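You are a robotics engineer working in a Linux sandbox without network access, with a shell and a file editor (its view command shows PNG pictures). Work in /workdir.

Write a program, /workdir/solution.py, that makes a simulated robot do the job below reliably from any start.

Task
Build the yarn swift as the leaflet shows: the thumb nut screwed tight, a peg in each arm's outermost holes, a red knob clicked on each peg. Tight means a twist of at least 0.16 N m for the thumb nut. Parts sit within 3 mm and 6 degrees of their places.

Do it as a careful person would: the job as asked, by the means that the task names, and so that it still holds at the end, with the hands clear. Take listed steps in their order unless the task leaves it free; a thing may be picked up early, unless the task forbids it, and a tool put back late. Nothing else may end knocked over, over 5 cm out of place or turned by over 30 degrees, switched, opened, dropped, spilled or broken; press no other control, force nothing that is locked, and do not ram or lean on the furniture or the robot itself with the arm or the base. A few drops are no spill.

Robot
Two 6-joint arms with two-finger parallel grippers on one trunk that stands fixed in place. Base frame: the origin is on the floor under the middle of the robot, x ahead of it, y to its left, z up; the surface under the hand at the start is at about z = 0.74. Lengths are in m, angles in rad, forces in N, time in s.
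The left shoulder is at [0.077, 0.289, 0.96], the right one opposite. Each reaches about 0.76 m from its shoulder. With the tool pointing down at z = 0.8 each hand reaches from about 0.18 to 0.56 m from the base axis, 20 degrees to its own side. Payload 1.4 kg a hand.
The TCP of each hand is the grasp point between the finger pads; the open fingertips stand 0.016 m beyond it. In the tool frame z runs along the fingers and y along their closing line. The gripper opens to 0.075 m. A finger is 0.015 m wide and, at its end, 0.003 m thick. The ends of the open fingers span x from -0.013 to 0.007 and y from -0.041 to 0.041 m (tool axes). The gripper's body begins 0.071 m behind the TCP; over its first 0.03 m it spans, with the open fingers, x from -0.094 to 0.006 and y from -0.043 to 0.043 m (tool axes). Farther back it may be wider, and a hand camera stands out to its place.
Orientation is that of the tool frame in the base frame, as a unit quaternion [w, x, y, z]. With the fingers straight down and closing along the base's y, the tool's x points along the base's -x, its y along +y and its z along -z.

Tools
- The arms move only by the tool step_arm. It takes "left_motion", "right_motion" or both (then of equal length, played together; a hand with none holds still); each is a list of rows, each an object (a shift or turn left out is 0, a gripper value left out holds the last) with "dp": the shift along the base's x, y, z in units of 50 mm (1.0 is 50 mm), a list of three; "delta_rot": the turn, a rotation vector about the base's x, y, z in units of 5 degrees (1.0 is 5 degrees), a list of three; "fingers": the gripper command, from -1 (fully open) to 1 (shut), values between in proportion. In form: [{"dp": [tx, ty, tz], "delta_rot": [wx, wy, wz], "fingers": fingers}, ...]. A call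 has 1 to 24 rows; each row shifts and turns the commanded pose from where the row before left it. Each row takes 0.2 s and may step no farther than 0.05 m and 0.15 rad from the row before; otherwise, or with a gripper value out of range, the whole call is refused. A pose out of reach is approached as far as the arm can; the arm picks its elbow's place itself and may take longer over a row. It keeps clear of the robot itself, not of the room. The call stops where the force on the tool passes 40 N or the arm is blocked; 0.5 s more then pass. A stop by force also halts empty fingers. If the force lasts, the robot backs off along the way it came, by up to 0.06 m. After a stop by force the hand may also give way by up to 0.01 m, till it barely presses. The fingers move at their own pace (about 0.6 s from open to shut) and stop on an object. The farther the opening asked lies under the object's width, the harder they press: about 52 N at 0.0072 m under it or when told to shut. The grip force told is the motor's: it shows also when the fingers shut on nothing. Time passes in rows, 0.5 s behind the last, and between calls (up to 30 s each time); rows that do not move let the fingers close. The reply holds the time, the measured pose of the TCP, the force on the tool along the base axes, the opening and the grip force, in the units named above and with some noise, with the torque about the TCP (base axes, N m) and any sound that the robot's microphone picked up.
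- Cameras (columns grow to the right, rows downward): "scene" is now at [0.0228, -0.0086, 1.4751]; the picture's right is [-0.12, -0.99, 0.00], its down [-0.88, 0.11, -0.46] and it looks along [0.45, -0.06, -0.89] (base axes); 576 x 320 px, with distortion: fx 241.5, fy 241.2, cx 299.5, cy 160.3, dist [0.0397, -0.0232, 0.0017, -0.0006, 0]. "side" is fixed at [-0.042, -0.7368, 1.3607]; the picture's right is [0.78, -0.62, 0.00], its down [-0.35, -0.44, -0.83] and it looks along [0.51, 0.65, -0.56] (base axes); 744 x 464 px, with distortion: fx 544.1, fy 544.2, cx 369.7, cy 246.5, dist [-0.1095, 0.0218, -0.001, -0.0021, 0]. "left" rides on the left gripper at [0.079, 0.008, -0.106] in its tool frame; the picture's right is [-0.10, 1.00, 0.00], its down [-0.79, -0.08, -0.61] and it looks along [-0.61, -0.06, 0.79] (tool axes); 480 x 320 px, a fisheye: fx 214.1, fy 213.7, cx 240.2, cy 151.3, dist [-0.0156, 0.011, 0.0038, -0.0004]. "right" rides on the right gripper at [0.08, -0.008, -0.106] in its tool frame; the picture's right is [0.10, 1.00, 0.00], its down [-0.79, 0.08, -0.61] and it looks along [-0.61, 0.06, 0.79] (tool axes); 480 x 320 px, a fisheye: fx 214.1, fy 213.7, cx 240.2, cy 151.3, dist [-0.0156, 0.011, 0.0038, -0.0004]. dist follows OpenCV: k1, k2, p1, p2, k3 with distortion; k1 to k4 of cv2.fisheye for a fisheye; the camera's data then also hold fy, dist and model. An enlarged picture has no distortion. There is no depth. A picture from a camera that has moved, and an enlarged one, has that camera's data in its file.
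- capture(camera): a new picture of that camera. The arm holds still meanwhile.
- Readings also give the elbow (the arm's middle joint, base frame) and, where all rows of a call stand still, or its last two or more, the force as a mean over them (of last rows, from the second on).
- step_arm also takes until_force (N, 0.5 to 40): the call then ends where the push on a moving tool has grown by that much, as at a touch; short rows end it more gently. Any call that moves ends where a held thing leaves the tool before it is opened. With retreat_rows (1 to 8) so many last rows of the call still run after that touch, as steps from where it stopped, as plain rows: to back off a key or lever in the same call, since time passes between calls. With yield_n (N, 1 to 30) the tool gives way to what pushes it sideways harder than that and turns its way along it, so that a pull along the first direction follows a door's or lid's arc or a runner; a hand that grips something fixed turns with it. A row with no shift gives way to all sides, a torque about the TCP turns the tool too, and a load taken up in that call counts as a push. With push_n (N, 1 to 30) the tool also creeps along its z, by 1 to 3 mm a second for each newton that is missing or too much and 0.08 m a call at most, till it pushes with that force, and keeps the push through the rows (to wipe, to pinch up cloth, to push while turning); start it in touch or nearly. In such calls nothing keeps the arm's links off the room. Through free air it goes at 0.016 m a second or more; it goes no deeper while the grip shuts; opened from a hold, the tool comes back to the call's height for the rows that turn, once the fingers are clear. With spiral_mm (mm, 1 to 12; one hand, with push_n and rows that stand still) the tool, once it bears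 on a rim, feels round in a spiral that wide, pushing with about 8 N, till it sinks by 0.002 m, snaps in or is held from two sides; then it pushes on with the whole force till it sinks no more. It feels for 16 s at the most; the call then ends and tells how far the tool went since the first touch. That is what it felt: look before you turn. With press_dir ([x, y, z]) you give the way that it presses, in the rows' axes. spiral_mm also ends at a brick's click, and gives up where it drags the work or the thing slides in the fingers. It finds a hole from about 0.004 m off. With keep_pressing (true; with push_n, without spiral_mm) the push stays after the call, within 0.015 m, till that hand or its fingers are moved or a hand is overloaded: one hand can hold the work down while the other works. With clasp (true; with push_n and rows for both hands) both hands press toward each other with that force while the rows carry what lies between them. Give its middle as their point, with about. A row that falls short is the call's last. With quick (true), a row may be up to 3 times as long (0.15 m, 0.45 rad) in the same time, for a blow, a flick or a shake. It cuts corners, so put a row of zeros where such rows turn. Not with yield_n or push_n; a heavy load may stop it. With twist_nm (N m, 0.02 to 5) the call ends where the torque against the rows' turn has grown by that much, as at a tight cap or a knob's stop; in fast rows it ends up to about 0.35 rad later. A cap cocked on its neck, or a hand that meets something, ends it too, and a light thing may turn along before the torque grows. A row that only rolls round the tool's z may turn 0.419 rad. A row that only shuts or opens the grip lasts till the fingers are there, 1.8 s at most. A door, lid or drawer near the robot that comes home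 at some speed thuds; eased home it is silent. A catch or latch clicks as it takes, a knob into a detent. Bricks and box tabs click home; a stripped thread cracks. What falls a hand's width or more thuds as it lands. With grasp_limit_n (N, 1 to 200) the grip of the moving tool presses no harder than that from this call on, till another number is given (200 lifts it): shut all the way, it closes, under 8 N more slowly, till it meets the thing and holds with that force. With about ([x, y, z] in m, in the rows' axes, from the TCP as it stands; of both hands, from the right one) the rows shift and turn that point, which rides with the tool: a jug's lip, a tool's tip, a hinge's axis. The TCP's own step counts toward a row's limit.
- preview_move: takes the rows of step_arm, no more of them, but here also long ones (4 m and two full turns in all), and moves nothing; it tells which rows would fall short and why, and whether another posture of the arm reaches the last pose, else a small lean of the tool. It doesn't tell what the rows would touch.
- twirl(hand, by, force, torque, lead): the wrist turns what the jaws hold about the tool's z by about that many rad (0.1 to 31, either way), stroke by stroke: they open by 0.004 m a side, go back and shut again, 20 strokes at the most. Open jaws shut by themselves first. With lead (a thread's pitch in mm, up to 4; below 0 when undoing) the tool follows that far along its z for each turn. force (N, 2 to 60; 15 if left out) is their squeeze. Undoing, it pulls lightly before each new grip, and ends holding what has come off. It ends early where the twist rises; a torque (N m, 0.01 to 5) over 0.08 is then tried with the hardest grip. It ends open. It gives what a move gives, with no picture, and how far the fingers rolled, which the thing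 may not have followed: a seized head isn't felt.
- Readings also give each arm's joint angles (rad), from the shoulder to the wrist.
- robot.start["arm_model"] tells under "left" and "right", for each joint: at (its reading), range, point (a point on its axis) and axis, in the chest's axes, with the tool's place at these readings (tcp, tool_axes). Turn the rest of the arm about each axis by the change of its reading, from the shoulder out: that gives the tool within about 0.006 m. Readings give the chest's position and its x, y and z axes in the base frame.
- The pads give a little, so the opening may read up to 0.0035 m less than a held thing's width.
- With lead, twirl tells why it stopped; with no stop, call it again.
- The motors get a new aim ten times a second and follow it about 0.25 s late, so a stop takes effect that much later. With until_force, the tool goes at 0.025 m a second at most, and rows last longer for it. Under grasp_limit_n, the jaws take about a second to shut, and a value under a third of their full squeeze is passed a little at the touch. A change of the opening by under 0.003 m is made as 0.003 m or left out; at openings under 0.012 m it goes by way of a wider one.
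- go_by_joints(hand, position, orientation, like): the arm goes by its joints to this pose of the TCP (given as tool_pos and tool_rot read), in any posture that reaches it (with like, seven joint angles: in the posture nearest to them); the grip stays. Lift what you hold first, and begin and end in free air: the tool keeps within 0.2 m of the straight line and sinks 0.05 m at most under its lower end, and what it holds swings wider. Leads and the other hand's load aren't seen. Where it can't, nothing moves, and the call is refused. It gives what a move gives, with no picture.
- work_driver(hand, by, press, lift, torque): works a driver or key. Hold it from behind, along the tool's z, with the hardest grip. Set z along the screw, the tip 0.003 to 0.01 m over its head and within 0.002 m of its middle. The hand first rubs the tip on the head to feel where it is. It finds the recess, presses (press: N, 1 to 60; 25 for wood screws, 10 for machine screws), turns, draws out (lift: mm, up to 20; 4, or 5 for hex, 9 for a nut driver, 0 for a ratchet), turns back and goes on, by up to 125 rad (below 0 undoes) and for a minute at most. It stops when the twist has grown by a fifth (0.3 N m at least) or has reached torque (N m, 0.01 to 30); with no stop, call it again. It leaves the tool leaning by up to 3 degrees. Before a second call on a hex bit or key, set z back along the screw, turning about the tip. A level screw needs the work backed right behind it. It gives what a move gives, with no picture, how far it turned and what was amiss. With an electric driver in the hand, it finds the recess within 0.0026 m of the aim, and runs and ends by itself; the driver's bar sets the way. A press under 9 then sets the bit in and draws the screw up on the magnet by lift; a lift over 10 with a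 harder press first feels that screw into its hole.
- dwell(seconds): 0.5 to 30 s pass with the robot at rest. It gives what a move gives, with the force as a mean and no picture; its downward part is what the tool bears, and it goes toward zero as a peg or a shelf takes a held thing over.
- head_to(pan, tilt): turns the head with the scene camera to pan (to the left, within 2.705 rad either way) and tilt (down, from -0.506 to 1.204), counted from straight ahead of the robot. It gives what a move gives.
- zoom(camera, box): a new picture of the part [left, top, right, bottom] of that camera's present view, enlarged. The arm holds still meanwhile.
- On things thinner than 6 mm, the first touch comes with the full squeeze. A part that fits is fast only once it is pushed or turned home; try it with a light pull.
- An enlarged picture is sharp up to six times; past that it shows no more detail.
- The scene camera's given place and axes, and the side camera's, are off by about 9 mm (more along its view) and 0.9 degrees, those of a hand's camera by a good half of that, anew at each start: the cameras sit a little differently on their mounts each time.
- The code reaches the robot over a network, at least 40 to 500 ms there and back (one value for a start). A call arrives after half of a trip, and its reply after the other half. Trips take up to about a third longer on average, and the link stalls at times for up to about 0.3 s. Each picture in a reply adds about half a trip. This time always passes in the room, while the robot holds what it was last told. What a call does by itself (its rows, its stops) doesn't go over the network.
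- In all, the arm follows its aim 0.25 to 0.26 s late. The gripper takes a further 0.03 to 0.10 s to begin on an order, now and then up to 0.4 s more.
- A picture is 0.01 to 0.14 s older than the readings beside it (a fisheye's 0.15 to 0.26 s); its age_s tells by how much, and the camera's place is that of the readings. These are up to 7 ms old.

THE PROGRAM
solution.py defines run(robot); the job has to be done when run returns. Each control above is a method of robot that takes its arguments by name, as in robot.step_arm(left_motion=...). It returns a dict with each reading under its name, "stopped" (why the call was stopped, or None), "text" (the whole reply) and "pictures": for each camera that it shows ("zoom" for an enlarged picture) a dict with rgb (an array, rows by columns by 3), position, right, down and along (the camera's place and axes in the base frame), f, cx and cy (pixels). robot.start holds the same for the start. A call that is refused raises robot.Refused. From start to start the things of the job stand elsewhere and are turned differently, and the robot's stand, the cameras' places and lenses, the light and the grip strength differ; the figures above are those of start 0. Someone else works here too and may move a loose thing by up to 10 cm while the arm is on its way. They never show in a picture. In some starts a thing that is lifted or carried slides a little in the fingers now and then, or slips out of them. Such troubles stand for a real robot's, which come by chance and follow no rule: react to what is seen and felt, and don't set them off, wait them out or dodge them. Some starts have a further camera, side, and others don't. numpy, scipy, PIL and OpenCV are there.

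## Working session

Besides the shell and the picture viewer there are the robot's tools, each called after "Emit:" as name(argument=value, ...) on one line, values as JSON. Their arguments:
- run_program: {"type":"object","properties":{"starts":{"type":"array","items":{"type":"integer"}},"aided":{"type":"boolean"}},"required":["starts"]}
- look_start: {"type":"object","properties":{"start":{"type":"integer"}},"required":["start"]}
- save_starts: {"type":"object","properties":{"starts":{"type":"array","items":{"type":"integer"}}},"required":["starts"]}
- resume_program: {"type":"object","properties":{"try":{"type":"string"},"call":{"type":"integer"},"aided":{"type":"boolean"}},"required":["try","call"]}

Start 0 reads:
time_s: 0.0
left_tool_pos: [0.32, 0.0976, 0.9682]
left_tool_rot: [0.006, 0.009, 1.0, 0.002]
left_force: [-0.8, 0.7, 0.7]
left_torque: [-0.01, 0.0, -0.04]
left_opening: 0.0751
left_gripper_force: 0.0
left_joint angles: [0.593, 0.354, 0.0, 1.45, 1.33, 1.581, 0.576]
left_elbow: [0.1531, 0.237, 1.208]
right_tool_pos: [0.3292, -0.2156, 0.9674]
right_tool_rot: [-0.002, -0.003, 1.0, 0.007]
right_force: [0.0, -0.6, 0.0]
right_torque: [0.0, 0.01, -0.04]
right_opening: 0.0751
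right_gripper_force: 0.1
right_joint angles: [0.257, 0.201, 0.0, 1.655, 1.286, 1.557, 0.251]
right_elbow: [0.1301, -0.2819, 1.2188]
chest position: [0.0001, 0.0002, 0.9599]
chest axes: [[1.0, 0.0, 0.0], [0.0, 1.0, 0.0], [0.0, 0.0, 1.0]]
head pan, tilt: [-0.126, 1.096]
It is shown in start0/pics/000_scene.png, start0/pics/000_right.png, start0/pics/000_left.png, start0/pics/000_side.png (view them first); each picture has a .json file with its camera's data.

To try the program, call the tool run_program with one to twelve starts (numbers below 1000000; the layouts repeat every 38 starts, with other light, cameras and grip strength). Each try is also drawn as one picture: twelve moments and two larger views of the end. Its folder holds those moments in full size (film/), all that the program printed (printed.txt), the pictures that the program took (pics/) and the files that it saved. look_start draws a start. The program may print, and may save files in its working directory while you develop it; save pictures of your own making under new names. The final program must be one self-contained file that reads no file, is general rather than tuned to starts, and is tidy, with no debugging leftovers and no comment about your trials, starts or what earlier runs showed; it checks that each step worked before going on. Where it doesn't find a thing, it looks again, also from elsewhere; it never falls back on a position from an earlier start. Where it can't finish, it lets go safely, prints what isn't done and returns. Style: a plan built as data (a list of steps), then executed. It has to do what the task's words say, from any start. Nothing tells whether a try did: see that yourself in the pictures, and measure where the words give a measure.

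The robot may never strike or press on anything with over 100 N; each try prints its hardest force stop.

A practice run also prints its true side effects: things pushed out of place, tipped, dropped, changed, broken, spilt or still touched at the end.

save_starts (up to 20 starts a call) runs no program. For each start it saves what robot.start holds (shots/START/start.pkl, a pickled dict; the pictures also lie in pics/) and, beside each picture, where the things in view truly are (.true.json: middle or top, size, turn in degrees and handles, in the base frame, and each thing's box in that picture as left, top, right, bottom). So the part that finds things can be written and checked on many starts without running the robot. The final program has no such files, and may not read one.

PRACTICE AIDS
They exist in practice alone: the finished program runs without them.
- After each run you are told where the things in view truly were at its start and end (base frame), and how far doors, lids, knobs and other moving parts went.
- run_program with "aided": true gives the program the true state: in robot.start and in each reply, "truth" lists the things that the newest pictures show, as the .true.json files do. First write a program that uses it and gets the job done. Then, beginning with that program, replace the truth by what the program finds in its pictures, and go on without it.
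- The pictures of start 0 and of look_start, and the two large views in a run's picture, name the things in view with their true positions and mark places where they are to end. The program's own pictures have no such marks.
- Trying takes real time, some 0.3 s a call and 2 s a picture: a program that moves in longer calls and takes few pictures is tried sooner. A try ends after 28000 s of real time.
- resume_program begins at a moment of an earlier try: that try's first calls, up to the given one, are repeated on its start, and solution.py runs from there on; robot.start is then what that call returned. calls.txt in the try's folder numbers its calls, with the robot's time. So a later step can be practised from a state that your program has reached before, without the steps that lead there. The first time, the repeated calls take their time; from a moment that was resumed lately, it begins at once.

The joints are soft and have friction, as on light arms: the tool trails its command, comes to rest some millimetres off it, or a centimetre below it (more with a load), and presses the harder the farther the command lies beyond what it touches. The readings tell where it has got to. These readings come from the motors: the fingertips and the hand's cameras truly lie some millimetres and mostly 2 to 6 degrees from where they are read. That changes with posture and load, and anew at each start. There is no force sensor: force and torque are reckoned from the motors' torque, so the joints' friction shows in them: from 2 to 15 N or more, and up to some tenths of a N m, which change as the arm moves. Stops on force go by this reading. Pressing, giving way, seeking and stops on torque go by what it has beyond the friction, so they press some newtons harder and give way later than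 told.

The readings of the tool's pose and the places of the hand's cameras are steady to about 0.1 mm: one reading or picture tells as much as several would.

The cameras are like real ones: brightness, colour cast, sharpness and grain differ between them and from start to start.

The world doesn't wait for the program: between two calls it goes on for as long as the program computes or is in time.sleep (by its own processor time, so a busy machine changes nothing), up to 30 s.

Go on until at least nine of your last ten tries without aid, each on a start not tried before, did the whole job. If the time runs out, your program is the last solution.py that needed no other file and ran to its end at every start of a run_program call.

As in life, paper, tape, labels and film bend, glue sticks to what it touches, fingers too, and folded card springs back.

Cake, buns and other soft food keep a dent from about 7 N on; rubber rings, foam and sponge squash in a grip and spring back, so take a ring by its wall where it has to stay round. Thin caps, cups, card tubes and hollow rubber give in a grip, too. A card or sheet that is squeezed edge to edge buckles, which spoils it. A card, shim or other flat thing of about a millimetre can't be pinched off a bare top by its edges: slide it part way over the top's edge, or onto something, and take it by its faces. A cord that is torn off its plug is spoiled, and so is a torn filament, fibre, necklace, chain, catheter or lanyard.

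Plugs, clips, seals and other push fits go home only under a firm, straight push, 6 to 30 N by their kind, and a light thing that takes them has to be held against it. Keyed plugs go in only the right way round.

```bash
cd /workdir; ls -laR . | head -50; for f in start0/pics/*.json; do echo $f; cat $f; echo; done; nproc; free -g; python3 -c "import cv2, scipy, numpy; print(cv2.__version__, scipy.__version__, numpy.__version__)"; pip list 2>/dev/null
```

```text
.:
total 16
drwxr-xr-x  4 agent agent 4096 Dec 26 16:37 .
drwxr-xr-x 22 root  root  4096 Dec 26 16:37 ..
drwxr-xr-x  2 agent agent 4096 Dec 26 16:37 pics
drwxr-xr-x  3 agent agent 4096 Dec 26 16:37 start0

./pics:
total 8
drwxr-xr-x 2 agent agent 4096 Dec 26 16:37 .
drwxr-xr-x 4 agent agent 4096 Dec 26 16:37 ..

./start0:
total 12
drwxr-xr-x 3 agent agent 4096 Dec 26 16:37 .
drwxr-xr-x 4 agent agent 4096 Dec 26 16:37 ..
drwxr-xr-x 2 agent agent 4096 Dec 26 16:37 pics

./start0/pics:
total 1284
drwxr-xr-x 2 agent agent   4096 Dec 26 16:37 .
drwxr-xr-x 3 agent agent   4096 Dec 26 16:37 ..
-rw-r--r-- 1 agent agent    274 Jan  1  1970 000_left.json
-rw-r--r-- 1 agent agent 243255 Jan  1  1970 000_left.png
-rw-r--r-- 1 agent agent    273 Jan  1  1970 000_right.json
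-rw-r--r-- 1 agent agent 211641 Jan  1  1970 000_right.png
-rw-r--r-- 1 agent agent    277 Jan  1  1970 000_scene.json
-rw-r--r-- 1 agent agent 260812 Jan  1  1970 000_scene.png
-rw-r--r-- 1 agent agent    275 Jan  1  1970 000_side.json
-rw-r--r-- 1 agent agent 568146 Jan  1  1970 000_side.png
start0/pics/000_left.json
{"position": [0.2397, 0.1059, 1.0737], "right": [0.1134, 0.9935, 0.0061], "down": [0.7788, -0.0927, 0.6205], "along": [0.617, -0.0657, -0.7842], "f": 214.1, "cx": 240.2, "cy": 151.3, "fy": 213.7, "dist": [-0.0156, 0.011, 0.0038, -0.0004], "model": "fisheye", "age_s": 0.172}
start0/pics/000_right.json
{"position": [0.2507, -0.2245, 1.074], "right": [-0.1037, 0.9945, 0.0147], "down": [0.7885, 0.0732, 0.6106], "along": [0.6062, 0.0749, -0.7918], "f": 214.1, "cx": 240.2, "cy": 151.3, "fy": 213.7, "dist": [-0.0156, 0.011, 0.0038, -0.0004], "model": "fisheye", "age_s": 0.17}
start0/pics/000_scene.json
{"position": [0.0228, -0.0086, 1.4751], "right": [-0.1249, -0.9922, 0.0], "down": [-0.8823, 0.1111, -0.4575], "along": [0.4539, -0.0571, -0.8892], "f": 241.5, "cx": 299.5, "cy": 160.3, "fy": 241.2, "dist": [0.0397, -0.0232, 0.0017, -0.0006, 0], "model": "radial", "age_s": 0.1}
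start0/pics/000_side.json
{"position": [-0.042, -0.7368, 1.3607], "right": [0.7835, -0.6214, 0.0], "down": [-0.3493, -0.4404, -0.8271], "along": [0.514, 0.648, -0.562], "f": 544.1, "cx": 369.7, "cy": 246.5, "fy": 544.2, "dist": [-0.1095, 0.0218, -0.001, -0.0021, 0], "model": "radial", "age_s": 0.101}
2
               total        used        free      shared  buff/cache   available
Mem:               3           0           3           0           0           3
Swap:              0           0           0
4.12.0 1.16.1 2.3.5
```

View /workdir/start0/pics/000_scene.png

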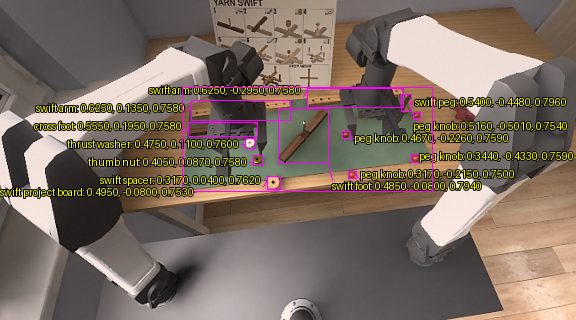

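View /workdir/start0/pics/000_right.png

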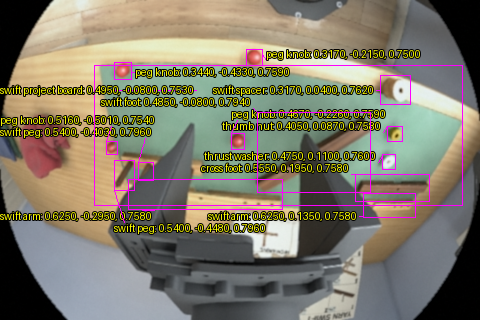

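View /workdir/start0/pics/000_left.png

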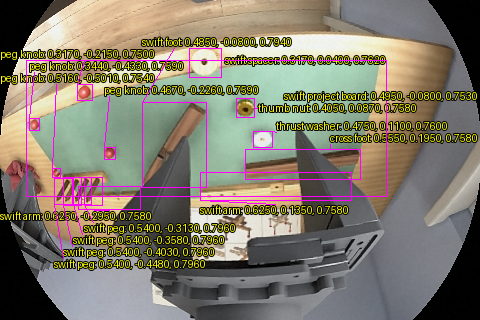

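View /workdir/start0/pics/000_side.png

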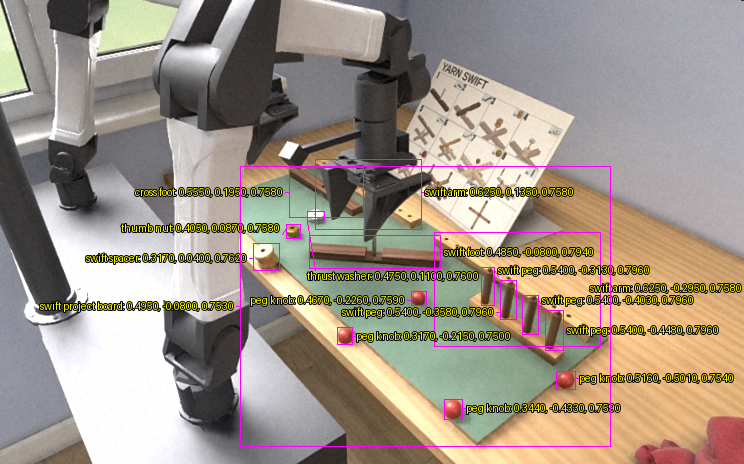

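Emit:
save_starts(starts=[0,1,2,3,4,5,6,7,8,9,10,11,12,13,14,15,16,17,18,19])

```text
shots/0: start.pkl, pics/000_scene.true.json, pics/000_right.true.json, pics/000_left.true.json, pics/000_side.true.json
shots/1: start.pkl, pics/000_scene.true.json, pics/000_right.true.json, pics/000_left.true.json, pics/000_side.true.json
shots/2: start.pkl, pics/000_scene.true.json, pics/000_right.true.json, pics/000_left.true.json, pics/000_side.true.json
shots/3: start.pkl, pics/000_scene.true.json, pics/000_right.true.json, pics/000_left.true.json, pics/000_side.true.json
shots/4: start.pkl, pics/000_scene.true.json, pics/000_right.true.json, pics/000_left.true.json, pics/000_side.true.json
shots/5: start.pkl, pics/000_scene.true.json, pics/000_right.true.json, pics/000_left.true.json, pics/000_side.true.json
shots/6: start.pkl, pics/000_scene.true.json, pics/000_right.true.json, pics/000_left.true.json, pics/000_side.true.json
shots/7: start.pkl, pics/000_scene.true.json, pics/000_right.true.json, pics/000_left.true.json, pics/000_side.true.json
shots/8: start.pkl, pics/000_scene.true.json, pics/000_right.true.json, pics/000_left.true.json, pics/000_side.true.json
shots/9: start.pkl, pics/000_scene.true.json, pics/000_right.true.json, pics/000_left.true.json, pics/000_side.true.json
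shots/10: start.pkl, pics/000_scene.true.json, pics/000_right.true.json, pics/000_left.true.json, pics/000_side.true.json
shots/11: start.pkl, pics/000_scene.true.json, pics/000_right.true.json, pics/000_left.true.json, pics/000_side.true.json
shots/12: start.pkl, pics/000_scene.true.json, pics/000_right.true.json, pics/000_left.true.json, pics/000_side.true.json
shots/13: start.pkl, pics/000_scene.true.json, pics/000_right.true.json, pics/000_left.true.json, pics/000_side.true.json
shots/14: start.pkl, pics/000_scene.true.json, pics/000_right.true.json, pics/000_left.true.json, pics/000_side.true.json
shots/15: start.pkl, pics/000_scene.true.json, pics/000_right.true.json, pics/000_left.true.json, pics/000_side.true.json
shots/16: start.pkl, pics/000_scene.true.json, pics/000_right.true.json, pics/000_left.true.json, pics/000_side.true.json
shots/17: start.pkl, pics/000_scene.true.json, pics/000_right.true.json, pics/000_left.true.json, pics/000_side.true.json
shots/18: start.pkl, pics/000_scene.true.json, pics/000_right.true.json, pics/000_left.true.json, pics/000_side.true.json
shots/19: start.pkl, pics/000_scene.true.json, pics/000_right.true.json, pics/000_left.true.json, pics/000_side.true.json
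```

```bash
cd /workdir; cat > solution.py <<'EOF'
import numpy as np, pickle
from PIL import Image
def run(robot):
    s = robot.start
    for k,v in s.items():
        if k not in ('pictures',): print(k, repr(v)[:3000])
    print({k:list(v.keys()) for k,v in s['pictures'].items()})
    print([m for m in dir(robot) if not m.startswith('_')])
    r = robot.zoom(camera='scene', box=[200,0,350,100])
    print(r['text'])
    r = robot.head_to(pan=0.0, tilt=0.8)
    print(r['text'])
    r = robot.zoom(camera='scene', box=[230,40,400,190])
    r = robot.zoom(camera='side', box=[400,50,590,250])
    r = robot.zoom(camera='side', box=[400,50,500,150])
    r = robot.zoom(camera='side', box=[480,70,580,170])
    r = robot.zoom(camera='side', box=[390,120,490,220])
    r = robot.zoom(camera='side', box=[460,150,560,250])
    print({k:(v if k!='rgb' else v.shape) for k,v in r['pictures']['zoom'].items()})
EOF
```

```text
(no output)
```

Emit:
run_program(starts=[0], aided=true)

```text
start 0: the program ran to its end; ended at 2 s after 8 calls; force stops 0; side effects: none; picture: runs/002_start0/film.png
truly, at the start (base frame, m): cross foot middle [0.555, 0.195, 0.758], turned -88.0 degrees; swift spacer middle [0.317, 0.04, 0.762], turned -148.0 degrees; thrust washer middle [0.475, 0.11, 0.76], turned -90.0 degrees; swift arm middle [0.625, 0.135, 0.758], turned -90.0 degrees; swift arm middle [0.625, -0.295, 0.758], turned -90.0 degrees; swift peg middle [0.54, -0.313, 0.796], turned -90.0 degrees; swift peg middle [0.54, -0.358, 0.796], turned -90.0 degrees; swift peg middle [0.54, -0.403, 0.796], turned -90.0 degrees; swift peg middle [0.54, -0.448, 0.796], turned -90.0 degrees; thumb nut middle [0.405, 0.087, 0.758], turned 165.0 degrees; peg knob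 middle [0.516, -0.501, 0.754], turned -147.0 degrees; peg knob middle [0.467, -0.226, 0.759], turned 30.0 degrees; peg knob middle [0.344, -0.433, 0.759], turned -117.0 degrees; peg knob middle [0.317, -0.215, 0.75], turned 20.0 degrees; swift foot middle [0.485, -0.08, 0.794], turned -45.0 degrees; swift project board middle [0.495, -0.08, 0.753], turned -90.0 degrees
truly, at the end (base frame, m): cross foot middle [0.555, 0.195, 0.758], turned -88.0 degrees; swift spacer middle [0.317, 0.04, 0.762], turned -148.0 degrees; thrust washer middle [0.475, 0.11, 0.76], turned -90.0 degrees; swift arm middle [0.625, 0.135, 0.758], turned -90.0 degrees; swift arm middle [0.625, -0.295, 0.758], turned -90.0 degrees; swift peg middle [0.54, -0.313, 0.796], turned -90.0 degrees; swift peg middle [0.54, -0.358, 0.796], turned -90.0 degrees; swift peg middle [0.54, -0.403, 0.796], turned -90.0 degrees; swift peg middle [0.54, -0.448, 0.796], turned -90.0 degrees; thumb nut middle [0.405, 0.087, 0.758], turned 165.0 degrees; peg knob middle [0.516, -0.501, 0.754], turned -147.0 degrees; peg knob middle [0.467, -0.226, 0.759], turned 30.0 degrees; peg knob middle [0.344, -0.433, 0.759], turned -117.0 degrees; peg knob middle [0.317, -0.215, 0.75], turned 20.0 degrees; swift foot middle [0.485, -0.08, 0.794], turned -45.0 degrees; swift project board middle [0.495, -0.08, 0.753], turned -90.0 degrees
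0.8288, -0.5595, 0.007], [-0.0115, -0.0046, 0.9999]], 'slides': [False, False, False, False, False, False, False], 'tcp': [0.32, 0.0976, 0.0082], 'tool_axes': [[-0.9998, 0.017, -0.0115], [0.0169, 0.9998, 0.0048], [0.0115, 0.0046, -0.9999]]}, 'right': {'at': [0.25656, 0.20001, 0.0, 1.65492, 1.28648, 1.55648, 0.25115], 'range': [[-2.58309, 3.01942], [-1.53589, 2.05949], [0.0, 0.0], [0.03491, 3.05433], [-1.53589, 1.53589], [0.03491, 3.10669], [-2.05949, 2.05949]], 'point': [[0.06, -0.3, -0.0409], [0.0793, -0.2949, 0.0], [0.0793, -0.2949, 0.0], [0.1301, -0.2816, 0.2587], [0.3738, -0.2176, 0.2477], [0.412, -0.2076, 0.1737], [0.3737, -0.2172, 0.1384]], 'axis': [[0.0, 0.0, 1.0], [-0.2538, 0.9673, 0.0], [0.0, 0.0, 0.0], [-0.2538, 0.9673, 0.0], [-0.2538, 0.9673, 0.0], [-0.9673, -0.2538, -0.0003], [-0.0033, 0.0139, -0.9999]], 'slides': [False, False, False, False, False, False, False], 'tcp': [0.3293, -0.2156, 0.0075], 'tool_axes': [[-1.0, -0.0055, 0.0033], [-0.0054, 0.9999, 0.0139], [-0.0033, 0.0139, -0.9999]]}}
{'scene': ['position', 'right', 'down', 'along', 'f', 'cx', 'cy', 'fy', 'dist', 'model', 'age_s', 'rgb'], 'right': ['position', 'right', 'down', 'along', 'f', 'cx', 'cy', 'fy', 'dist', 'model', 'age_s', 'rgb'], 'left': ['position', 'right', 'down', 'along', 'f', 'cx', 'cy', 'fy', 'dist', 'model', 'age_s', 'rgb'], 'side': ['position', 'right', 'down', 'along', 'f', 'cx', 'cy', 'fy', 'dist', 'model', 'age_s', 'rgb']}
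['Refused', 'start']
3.23 times; it has an f, cx and cy of its own
time_s: 1.4
left_tool_pos: [0.32, 0.0975, 0.9682]
left_tool_rot: [0.006, 0.009, 1.0, 0.002]
left_force: [0.4, 0.8, 0.1]
left_torque: [0.01, -0.03, 0.02]
left_opening: 0.0751
left_gripper_force: 0.0
left_joint angles: [0.593, 0.354, 0.0, 1.45, 1.328, 1.581, 0.576]
left_elbow: [0.1531, 0.237, 1.208]
right_tool_pos: [0.3293, -0.2157, 0.9674]
right_tool_rot: [-0.002, -0.003, 1.0, 0.007]
right_force: [0.5, 0.0, 0.1]
right_torque: [0.06, -0.01, 0.02]
right_opening: 0.0751
right_gripper_force: 0.1
right_joint angles: [0.257, 0.201, 0.0, 1.655, 1.286, 1.557, 0.251]
right_elbow: [0.1301, -0.2819, 1.2188]
chest position: [0.0001, 0.0002, 0.9599]
chest axes: [[1.0, 0.0, 0.0], [0.0, 1.0, 0.0], [0.0, 0.0, 1.0]]
head pan, tilt: [0.0, 0.798]
{'position': array([-0.042 , -0.7368,  1.3607]), 'right': array([ 0.7835, -0.6214,  0.    ]), 'down': array([-0.3493, -0.4404, -0.8271]), 'along': array([ 0.514,  0.648, -0.562]), 'f': 2468.2, 'cx': -273.7, 'cy': 445.3, 'age_s': 0.105, 'rgb': (462, 744, 3)}
```

```bash
cd /workdir; ls -R runs/002_start0; cat runs/002_start0/printed.txt | cut -c1-2500 | head -60; cat runs/002_start0/calls.txt; cat shots/0/pics/000_side.true.json
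```

```text
runs/002_start0:
calls.txt
film
film.png
pics
printed.txt
solution.py

runs/002_start0/film:
00_0s.png
01_0s.png
02_0s.png
03_0s.png
04_0s.png
05_0s.png
06_2s.png
07_2s.png
08_2s.png
09_2s.png
10_2s.png
11_2s.png

runs/002_start0/pics:
000_left.json
000_left.png
000_right.json
000_right.png
000_scene.json
000_scene.png
000_side.json
000_side.png
001_zoom.json
001_zoom.png
003_zoom.json
003_zoom.png
004_zoom.json
004_zoom.png
005_zoom.json
005_zoom.png
006_zoom.json
006_zoom.png
007_zoom.json
007_zoom.png
008_zoom.json
008_zoom.png
stopped None
text 'time_s: 0.0\nleft_tool_pos: [0.32, 0.0976, 0.9682]\nleft_tool_rot: [0.006, 0.009, 1.0, 0.002]\nleft_force: [-0.8, 0.7, 0.7]\nleft_torque: [-0.01, 0.0, -0.04]\nleft_opening: 0.0751\nleft_gripper_force: 0.0\nleft_joint angles: [0.593, 0.354, 0.0, 1.45, 1.33, 1.581, 0.576]\nleft_elbow: [0.1531, 0.237, 1.208]\nright_tool_pos: [0.3292, -0.2156, 0.9674]\nright_tool_rot: [-0.002, -0.003, 1.0, 0.007]\nright_force: [0.0, -0.6, 0.0]\nright_torque: [0.0, 0.01, -0.04]\nright_opening: 0.0751\nright_gripper_force: 0.1\nright_joint angles: [0.257, 0.201, 0.0, 1.655, 1.286, 1.557, 0.251]\nright_elbow: [0.1301, -0.2819, 1.2188]\nchest position: [0.0001, 0.0002, 0.9599]\nchest axes: [[1.0, 0.0, 0.0], [0.0, 1.0, 0.0], [0.0, 0.0, 1.0]]\nhead pan, tilt: [-0.126, 1.096]'
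time_s 0.0
left_tool_pos [0.32, 0.0976, 0.9682]
left_tool_rot [0.006, 0.009, 1.0, 0.002]
left_force [-0.8, 0.7, 0.7]
left_torque [-0.01, 0.0, -0.04]
left_opening 0.0751
left_gripper_force 0.0
left_joint angles [0.593, 0.354, 0.0, 1.45, 1.33, 1.581, 0.576]
left_elbow [0.1531, 0.237, 1.208]
right_tool_pos [0.3292, -0.2156, 0.9674]
right_tool_rot [-0.002, -0.003, 1.0, 0.007]
right_force [0.0, -0.6, 0.0]
right_torque [0.0, 0.01, -0.04]
right_opening 0.0751
right_gripper_force 0.1
right_joint angles [0.257, 0.201, 0.0, 1.655, 1.286, 1.557, 0.251]
right_elbow [0.1301, -0.2819, 1.2188]
chest position [0.0001, 0.0002, 0.9599]
chest axes [[1.0, 0.0, 0.0], [0.0, 1.0, 0.0], [0.0, 0.0, 1.0]]
head pan, tilt [-0.126, 1.096]
truth [{'name': 'cross foot', 'centre': [0.555, 0.195, 0.758], 'size': [0.25, 0.03, 0.018], 'yaw': -88.0, 'tilt': 180, 'foot_top_z': [0.749, 0.767]}, {'name': 'swift spacer', 'centre': [0.317, 0.04, 0.762], 'size': [0.04, 0.04, 0.034], 'yaw': -148.0, 'tilt': 15, 'foot_top_z': [0.738, 0.785]}, {'name': 'thrust washer', 'centre': [0.475, 0.11, 0.76], 'size': [0.034, 0.034, 0.006], 'yaw': -90.0, 'tilt': 0, 'foot_top_z': [0.757, 0.763]}, {'name': 'swift arm', 'centre': [0.625, 0.135, 0.758], 'size': [0.36, 0.03, 0.018], 'yaw': -90.0, 'tilt': 0, 'foot_top_z': [0.749, 0.767]}, {'name': 'swift arm', 'centre': [0.625, -0.295, 0.758], 'size': [0.36, 0.03, 0.018], 'yaw': -90.0, 'tilt': 180, 'foot_top_z': [0.749, 0.767]}, {'name': 'swift peg', 'centre': [0.54, -0.313, 0.796], 'size': [0.014, 0.014, 0.089], 'yaw': -90.0, 'tilt': 0, 'foot_top_z': [0.752, 0.841]}, {'name': 'swift peg', 'centre': [0.54, -0.358, 0.796], 'size': [0.014, 0.014, 0.089], 'yaw': -90.0, 'tilt': 0, 'foot_top_z': [0.752, 0.841]}, {'name': 'swift peg', 'centre': [0.54, -0.403, 0.796], 'size': [0.014, 0.014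, 0.089], 'yaw': -90.0, 'tilt': 0, 'foot_top_z': [0.752, 0.841]}, {'name': 'swift peg', 'centre': [0.54, -0.448, 0.796], 'size': [0.014, 0.014, 0.089], 'yaw': -90.0, 'tilt': 0, 'foot_top_z': [0.752, 0.841]}, {'name': 'thumb nut', 'centre': [0.405, 0.087, 0.758], 'size': [0.028, 0.028, 0.019], 'yaw': 165.0, 'tilt': 0, 'foot_top_z': [0.749, 0.768]}, {'name': 'peg knob', 'centre': [0.516, -0.501, 0.754], 'size': [0.024, 0.024, 0.02], 'yaw': -147.0, 'tilt': 28, 'foot_top_z': [0.738, 0.771]}, {'name': 'peg knob', 'centre': [0.467, -0.226, 0.759], 'size': [0.024, 0.024, 0.02], 'yaw': 30.0, 'tilt': 0, 'foot_top_z': [0.749, 0.769]}, {'name': 'peg knob', 'centre': [0.344, -0.433, 0.759], 'size': [0.024, 0.024, 0.02], 'yaw': -117.0, 'tilt': 0, 'foot_top_z': [0.749, 0.769]}, {'name': 'peg knob', 'centre': [0.317, -0.215, 0.75], 'size': [0.024, 0.024, 0.02], 'yaw': 20.0, 'tilt': 0, 'foot_top_z': [0.74, 0.76]}, {'name': 'swift foot', 'centre': [0.485, -0.08, 0.794], 'size': [0.25, 0.03, 0.09], 'yaw': -45.0, 'tilt': 0, 'foot_top_z': [0.749, 0.839]}, {'name': 'swift project board', 'centre': [0.495, -0.08, 0.753], 'size': [0.82, 0.32, 0.027], 'yaw': -90.0, 'tilt': 0, 'foot_top_z': [0.74, 0.767]}]
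arm_model {'left': {'at': [0.59376, 0.35483, 0.0, 1.45054, 1.32924, 1.58109, 0.57683], 'range': [[-2.58309, 3.01942], [-1.53589, 2.05949], [0.0, 0.0], [0.03491, 3.05433], [-1.53589, 1.53589], [0.03491, 3.10669], [-2.05949, 2.05949]], 'point': [[0.06, 0.3, -0.0409], [0.0766, 0.2888, 0.0], [0.0766, 0.2888, 0.0], [0.1526, 0.2375, 0.2476], [0.3616, 0.0963, 0.249], [0.3948, 0.074, 0.1752], [0.3625, 0.0962, 0.1397]], 'axis': [[0.0, 0.0, -1.0], [0.5595, 0.8288, 0.0], [0.0, 0.0, 0.0], [0.5595, 0.8288, 0.0], [0.5595, 0.8288, 0.0], [0.8288, -0.5595, 0.007], [-0.0115, -0.0046, 0.9999]], 'slides': [False, False, False, False, False, False, False], 'tcp': [0.32, 0.0976, 0.0082], 'tool_axes': [[-0.9998, 0.017, -0.0115], [0.0169, 0.9998, 0.0048], [0.0115, 0.0046, -0.9999]]}, 'right': {'at': [0.25656, 0.20001, 0.0, 1.65492, 1.28648, 1.55648, 0.25115], 'range': [[-2.58309, 3.01942], [-1.53589, 2.05949], [0.0, 0.0], [0.03491, 3.05433], [-1.53589, 1.53589], [0.03491, 3.10669], [-2.05949, 2.05949]], 'point': [[0.06, -0.3, -0.0409], [0.0793, -0.2949, 0.0], [0.0793, -0.2949, 0.0], [0.1301, -0.2816, 0.2587], [0.3738, -0.2176, 0.2477], [0.412, -0.2076, 0.1737], [0.3737, -0.2172, 0.1384]], 'axis': [[0.0, 0.0, 1.0], [-0.2538, 0.9673, 0.0], [0.0, 0.0, 0.0], [-0.2538, 0.9673, 0.0], [-0.2538, 0.9673, 0.0], [-0.9673, -0.2538, -0.0003], [-0.0033, 0.0139, -0.9999]], 'slides': [False, False, False, False, False, False, False], 'tcp': [0.3293, -0.2156, 0.0075], 'tool_axes': [[-1.0, -0.0055, 0.0033], [-0.0054, 0.9999, 0.0139], [-0.0033, 0.0139, -0.9999]]}}
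{'scene': ['position', 'right', 'down', 'along', 'f', 'cx', 'cy', 'fy', 'dist', 'model', 'age_s', 'rgb'], 'right': ['position', 'right', 'down', 'along', 'f', 'cx', 'cy', 'fy', 'dist', 'model', 'age_s', 'rgb'], 'left': ['position', 'right', 'down', 'along', 'f', 'cx', 'cy', 'fy', 'dist', 'model', 'age_s', 'rgb'], 'side': ['position', 'right', 'down', 'along', 'f', 'cx', 'cy', 'fy', 'dist', 'model', 'age_s', 'rgb']}
['Refused', 'start']
3.23 times; it has an f, cx and cy of its own
time_s: 1.4
left_tool_pos: [0.32, 0.0975, 0.9682]
left_tool_rot: [0.006, 0.009, 1.0, 0.002]
left_force: [0.4, 0.8, 0.1]
left_torque: [0.01, -0.03, 0.02]
left_opening: 0.0751
left_gripper_force: 0.0
left_joint angles: [0.593, 0.354, 0.0, 1.45, 1.328, 1.581, 0.576]
left_elbow: [0.1531, 0.237, 1.208]
right_tool_pos: [0.3293, -0.2157, 0.9674]
right_tool_rot: [-0.002, -0.003, 1.0, 0.007]
right_force: [0.5, 0.0, 0.1]
right_torque: [0.06, -0.01, 0.02]
right_opening: 0.0751
right_gripper_force: 0.1
right_joint angles: [0.257, 0.201, 0.0, 1.655, 1.286, 1.557, 0.251]
right_elbow: [0.1301, -0.2819, 1.2188]
chest position: [0.0001, 0.0002, 0.9599]
chest axes: [[1.0, 0.0, 0.0], [0.0, 1.0, 0.0], [0.0, 0.0, 1.0]]
head pan, tilt: [0.0, 0.798]
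{'position': array([-0.042 , -0.7368,  1.3607]), 'right': array([ 0.7835, -0.6214,  0.    ]), 'down': array([-0.3493, -0.4404, -0.8271]), 'along': array([ 0.514,  0.648, -0.562]), 'f': 2468.2, 'cx': -273.7, 'cy': 445.3, 'age_s': 0.105, 'rgb': (462, 744, 3)}
1 0.1 s zoom
2 1.4 s head_to
3 1.6 s zoom
4 1.7 s zoom
5 1.8 s zoom
6 2.0 s zoom
7 2.1 s zoom
8 2.3 s zoom
{"time_s": 0.0, "things": [{"name": "cross foot", "centre": [0.555, 0.195, 0.758], "size": [0.25, 0.03, 0.018], "yaw": -88.0, "tilt": 180, "foot_top_z": [0.749, 0.767], "box": [289, 167, 363, 217]}, {"name": "swift spacer", "centre": [0.317, 0.04, 0.762], "size": [0.04, 0.04, 0.034], "yaw": -148.0, "tilt": 15, "foot_top_z": [0.738, 0.785], "box": [253, 243, 279, 270]}, {"name": "thrust washer", "centre": [0.475, 0.11, 0.76], "size": [0.034, 0.034, 0.006], "yaw": -90.0, "tilt": 0, "foot_top_z": [0.757, 0.763], "box": [307, 211, 324, 221]}, {"name": "swift arm", "centre": [0.625, 0.135, 0.758], "size": [0.36, 0.03, 0.018], "yaw": -90.0, "tilt": 0, "foot_top_z": [0.749, 0.767], "box": [315, 159, 421, 229]}, {"name": "swift arm", "centre": [0.625, -0.295, 0.758], "size": [0.36, 0.03, 0.018], "yaw": -90.0, "tilt": 180, "foot_top_z": [0.749, 0.767], "box": [434, 232, 600, 346]}, {"name": "swift peg", "centre": [0.54, -0.313, 0.796], "size": [0.014, 0.014, 0.089], "yaw": -90.0, "tilt": 0, "foot_top_z": [0.752, 0.841], "box": [481, 267, 494, 305]}, {"name": "swift peg", "centre": [0.54, -0.358, 0.796], "size": [0.014, 0.014, 0.089], "yaw": -90.0, "tilt": 0, "foot_top_z": [0.752, 0.841], "box": [500, 280, 516, 319]}, {"name": "swift peg", "centre": [0.54, -0.403, 0.796], "size": [0.014, 0.014, 0.089], "yaw": -90.0, "tilt": 0, "foot_top_z": [0.752, 0.841], "box": [522, 295, 538, 334]}, {"name": "swift peg", "centre": [0.54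, -0.448, 0.796], "size": [0.014, 0.014, 0.089], "yaw": -90.0, "tilt": 0, "foot_top_z": [0.752, 0.841], "box": [545, 310, 563, 350]}, {"name": "thumb nut", "centre": [0.405, 0.087, 0.758], "size": [0.028, 0.028, 0.019], "yaw": 165.0, "tilt": 0, "foot_top_z": [0.749, 0.768], "box": [286, 224, 300, 238]}, {"name": "peg knob", "centre": [0.516, -0.501, 0.754], "size": [0.024, 0.024, 0.02], "yaw": -147.0, "tilt": 28, "foot_top_z": [0.738, 0.771], "box": [556, 371, 575, 389]}, {"name": "peg knob", "centre": [0.467, -0.226, 0.759], "size": [0.024, 0.024, 0.02], "yaw": 30.0, "tilt": 0, "foot_top_z": [0.749, 0.769], "box": [411, 291, 426, 305]}, {"name": "peg knob", "centre": [0.344, -0.433, 0.759], "size": [0.024, 0.024, 0.02], "yaw": -117.0, "tilt": 0, "foot_top_z": [0.749, 0.769], "box": [444, 399, 462, 419]}, {"name": "peg knob", "centre": [0.317, -0.215, 0.75], "size": [0.024, 0.024, 0.02], "yaw": 20.0, "tilt": 0, "foot_top_z": [0.74, 0.76], "box": [337, 327, 352, 344]}, {"name": "swift foot", "centre": [0.485, -0.08, 0.794], "size": [0.25, 0.03, 0.09], "yaw": -45.0, "tilt": 0, "foot_top_z": [0.749, 0.839], "box": [309, 235, 440, 268]}, {"name": "swift project board", "centre": [0.495, -0.08, 0.753], "size": [0.82, 0.32, 0.027], "yaw": -90.0, "tilt": 0, "foot_top_z": [0.74, 0.767], "box": [240, 166, 610, 446]}]}
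```

View /workdir/runs/002_start0/film.png

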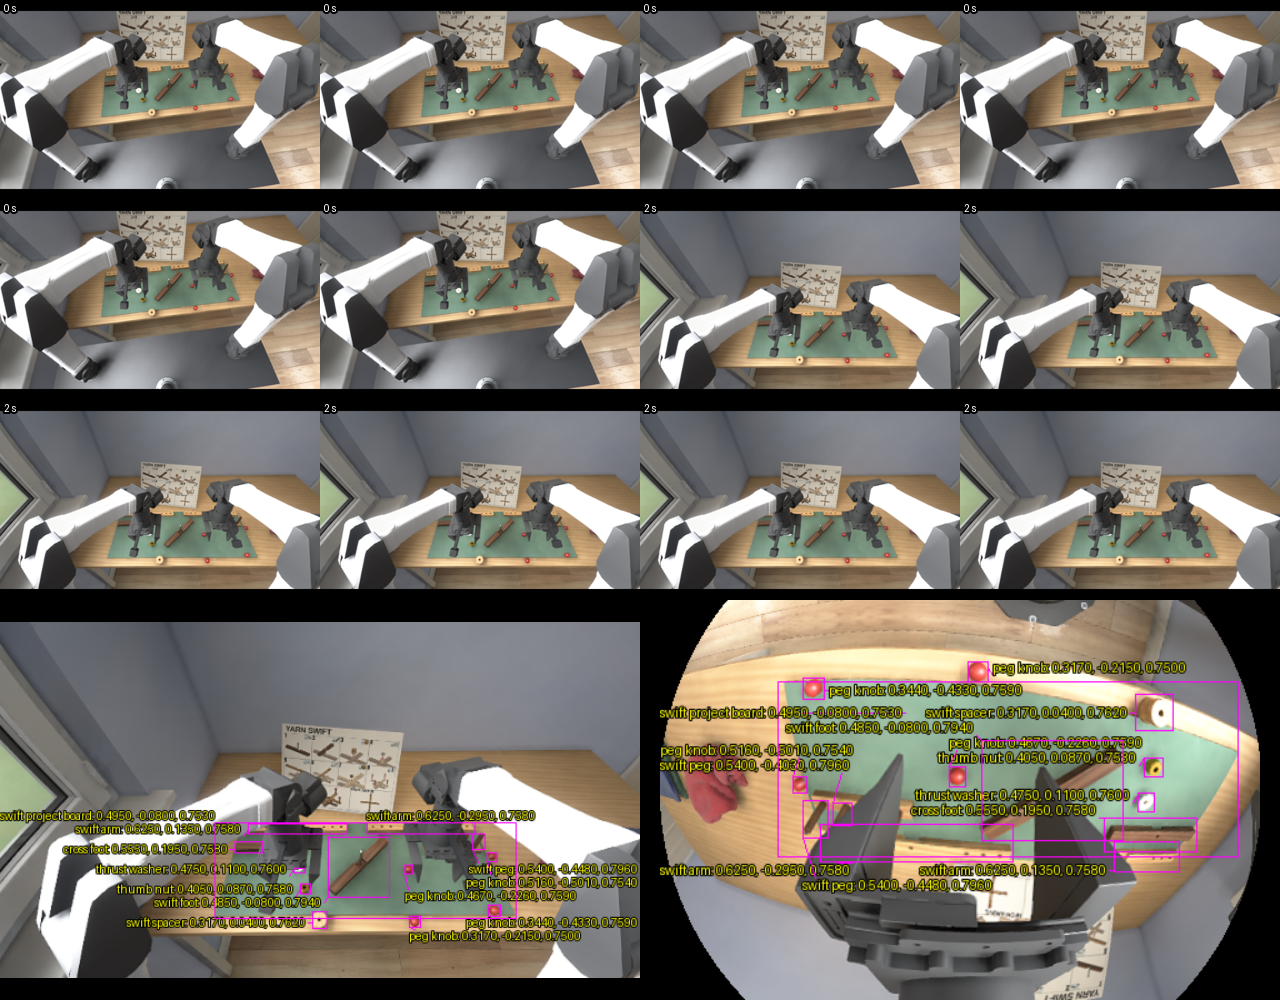

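View /workdir/runs/002_start0/pics/004_zoom.png

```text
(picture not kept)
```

View /workdir/runs/002_start0/pics/001_zoom.png

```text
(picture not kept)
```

View /workdir/runs/002_start0/pics/005_zoom.png

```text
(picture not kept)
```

```bash
cd /workdir; cat > lib0.py <<'EOF'
import json,glob,pickle,numpy as np
for s in range(20):
    d=pickle.load(open(f'shots/{s}/start.pkl','rb'))
    th={}
    for f in glob.glob(f'shots/{s}/pics/*.true.json'):
        for t in json.load(open(f))['things']:
            th[(t['name'],tuple(t['centre']))]=t
    print('==',s,list(d['pictures'].keys()),d['left_tool_pos'],d['right_tool_pos'],d['head pan, tilt'],d['chest position'])
    for k in sorted(th):
        t=th[k]; print('   ',t['name'],t['centre'],t['yaw'],t['tilt'], t['size'] if s==0 or t['name'] in('swift project board',) else '')
EOF
python3 lib0.py | head -150
```

```text
== 0 ['scene', 'right', 'left', 'side'] [0.32, 0.0976, 0.9682] [0.3292, -0.2156, 0.9674] [-0.126, 1.096] [0.0001, 0.0002, 0.9599]
    cross foot [0.555, 0.195, 0.758] -88.0 180 [0.25, 0.03, 0.018]
    peg knob [0.317, -0.215, 0.75] 20.0 0 [0.024, 0.024, 0.02]
    peg knob [0.344, -0.433, 0.759] -117.0 0 [0.024, 0.024, 0.02]
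    peg knob [0.467, -0.226, 0.759] 30.0 0 [0.024, 0.024, 0.02]
    peg knob [0.516, -0.501, 0.754] -147.0 28 [0.024, 0.024, 0.02]
    swift arm [0.625, -0.295, 0.758] -90.0 180 [0.36, 0.03, 0.018]
    swift arm [0.625, 0.135, 0.758] -90.0 0 [0.36, 0.03, 0.018]
    swift foot [0.485, -0.08, 0.794] -45.0 0 [0.25, 0.03, 0.09]
    swift peg [0.54, -0.448, 0.796] -90.0 0 [0.014, 0.014, 0.089]
    swift peg [0.54, -0.403, 0.796] -90.0 0 [0.014, 0.014, 0.089]
    swift peg [0.54, -0.358, 0.796] -90.0 0 [0.014, 0.014, 0.089]
    swift peg [0.54, -0.313, 0.796] -90.0 0 [0.014, 0.014, 0.089]
    swift project board [0.495, -0.08, 0.753] -90.0 0 [0.82, 0.32, 0.027]
    swift spacer [0.317, 0.04, 0.762] -148.0 15 [0.04, 0.04, 0.034]
    thrust washer [0.475, 0.11, 0.76] -90.0 0 [0.034, 0.034, 0.006]
    thumb nut [0.405, 0.087, 0.758] 165.0 0 [0.028, 0.028, 0.019]
== 1 ['scene', 'right', 'left', 'side'] [0.3127, 0.1223, 0.9677] [0.2882, -0.1677, 0.9892] [-0.262, 1.105] [0.0002, -0.0, 0.9602]
    cross foot [0.505, 0.195, 0.758] -88.0 180 
    peg knob [0.275, -0.34, 0.755] -42.0 30 
    peg knob [0.352, -0.303, 0.759] 100.0 0 
    peg knob [0.452, -0.41, 0.759] -108.0 0 
    peg knob [0.455, -0.209, 0.759] -84.0 0 
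    swift arm [0.575, -0.295, 0.758] -90.0 180 
    swift arm [0.575, 0.135, 0.758] -90.0 0 
    swift foot [0.435, -0.08, 0.794] -45.0 0 
    swift peg [0.49, -0.448, 0.796] -90.0 0 
    swift peg [0.49, -0.403, 0.796] -90.0 0 
    swift peg [0.49, -0.358, 0.796] -90.0 0 
    swift peg [0.49, -0.313, 0.796] -90.0 0 
    swift project board [0.445, -0.08, 0.753] -90.0 0 [0.82, 0.32, 0.027]
    swift spacer [0.266, 0.18, 0.762] 80.0 15 
    thrust washer [0.425, 0.11, 0.76] -90.0 0 
    thumb nut [0.304, 0.112, 0.758] -86.0 0 
== 2 ['scene', 'right', 'left', 'side'] [0.325, 0.2174, 0.9679] [0.2727, -0.4457, 0.9639] [0.091, 1.0] [0.0001, -0.0, 0.9601]
    cross foot [0.505, 0.295, 0.758] -88.0 180 
    peg knob [0.306, -0.039, 0.759] -17.0 0 
    peg knob [0.307, -0.325, 0.759] -17.0 0 
    peg knob [0.393, -0.404, 0.75] 139.0 0 
    peg knob [0.517, -0.124, 0.759] -103.0 0 
    swift arm [0.575, -0.195, 0.758] -90.0 180 
    swift arm [0.575, 0.235, 0.758] -90.0 0 
    swift foot [0.435, 0.02, 0.794] -45.0 0 
    swift peg [0.49, -0.347, 0.796] -90.0 0 
    swift peg [0.49, -0.302, 0.796] -90.0 0 
    swift peg [0.49, -0.257, 0.796] -90.0 0 
    swift peg [0.49, -0.212, 0.796] -90.0 0 
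    swift project board [0.445, 0.02, 0.753] -90.0 0 [0.82, 0.32, 0.027]
    swift spacer [0.37, 0.16, 0.766] -90.0 0 
    thrust washer [0.425, 0.21, 0.76] -90.0 0 
    thumb nut [0.291, 0.227, 0.758] 99.0 0 
== 3 ['scene', 'right', 'left', 'side'] [0.287, 0.4228, 0.9634] [0.232, -0.5013, 1.026] [-0.073, 0.958] [0.0, 0.0002, 0.9599]
    cross foot [0.555, 0.145, 0.758] -88.0 180 
    peg knob [0.456, -0.505, 0.759] -114.0 0 
    peg knob [0.488, -0.457, 0.759] -42.0 0 
    peg knob [0.504, -0.513, 0.759] 120.0 0 
    peg knob [0.556, -0.318, 0.759] 123.0 0 
    swift arm [0.625, -0.345, 0.758] -90.0 180 
    swift arm [0.625, 0.085, 0.758] -90.0 0 
    swift peg [0.54, -0.498, 0.796] -90.0 0 
    swift peg [0.54, -0.453, 0.796] -90.0 0 
    swift peg [0.54, -0.408, 0.796] -90.0 0 
    swift peg [0.54, -0.363, 0.796] -90.0 0 
    swift spacer [0.387, 0.103, 0.766] -34.0 0 
    thrust washer [0.475, 0.06, 0.76] -90.0 0 
    thumb nut [0.483, 0.222, 0.758] 75.0 0 
== 4 ['scene', 'right', 'left', 'side'] [0.2668, 0.0627, 0.9684] [0.2111, -0.5105, 1.0249] [-0.241, 1.115] [-0.0, -0.0001, 0.9601]
    cross foot [0.455, 0.145, 0.758] -88.0 180 
    peg knob [0.238, -0.493, 0.759] 111.0 0 
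    peg knob [0.256, -0.208, 0.759] -139.0 0 
    peg knob [0.343, -0.467, 0.759] 104.0 0 
    peg knob [0.381, -0.361, 0.759] 111.0 0 
    swift arm [0.525, -0.345, 0.758] -90.0 180 
    swift arm [0.525, 0.085, 0.758] -90.0 0 
    swift foot [0.385, -0.13, 0.794] -45.0 0 
    swift peg [0.44, -0.498, 0.796] -90.0 0 
    swift peg [0.44, -0.453, 0.796] -90.0 0 
    swift peg [0.44, -0.408, 0.796] -90.0 0 
    swift peg [0.44, -0.363, 0.796] -90.0 0 
    swift project board [0.395, -0.13, 0.753] -90.0 0 [0.82, 0.32, 0.027]
    swift spacer [0.245, 0.137, 0.766] -77.0 0 
    thrust washer [0.375, 0.06, 0.76] -90.0 0 
    thumb nut [0.313, 0.14, 0.758] 152.0 0 
== 5 ['scene', 'right', 'left', 'side'] [0.2931, 0.4115, 1.0026] [0.219, -0.5054, 0.966] [-0.161, 1.052] [0.0001, 0.0001, 0.9601]
    cross foot [0.505, 0.145, 0.758] -88.0 180 
    peg knob [0.272, -0.47, 0.75] -116.0 0 
    peg knob [0.314, -0.341, 0.759] 150.0 0 
    peg knob [0.318, -0.533, 0.759] 53.0 0 
    peg knob [0.418, -0.49, 0.759] -171.0 0 Traceback (most recent call last):
  File "/workdir/lib0.py", line 10, in <module>
    t=th[k]; print('   ',t['name'],t['centre'],t['yaw'],t['tilt'], t['size'] if s==0 or t['name'] in('swift project board',) else '')
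                                               ~^^^^^^^
KeyError: 'yaw'
```

```bash
cd /workdir; mkdir -p tmp; python3 -c "
import pickle,numpy as np
from PIL import Image
ims=[pickle.load(open(f'shots/{s}/start.pkl','rb'))['pictures']['scene']['rgb'] for s in range(20)]
print([i.shape for i in ims])
ims=[i[:220,100:500] for i in ims]
rows=[np.hstack(ims[i*4:i*4+4]) for i in range(5)]
Image.fromarray(np.vstack(rows)).save('tmp/m.png')
"
```

```text
[(320, 576, 3), (320, 576, 3), (320, 576, 3), (320, 576, 3), (320, 576, 3), (320, 576, 3), (320, 576, 3), (320, 576, 3), (320, 576, 3), (320, 576, 3), (320, 576, 3), (320, 576, 3), (320, 576, 3), (320, 576, 3), (320, 576, 3), (320, 576, 3), (320, 576, 3), (320, 576, 3), (320, 576, 3), (320, 576, 3)]
```

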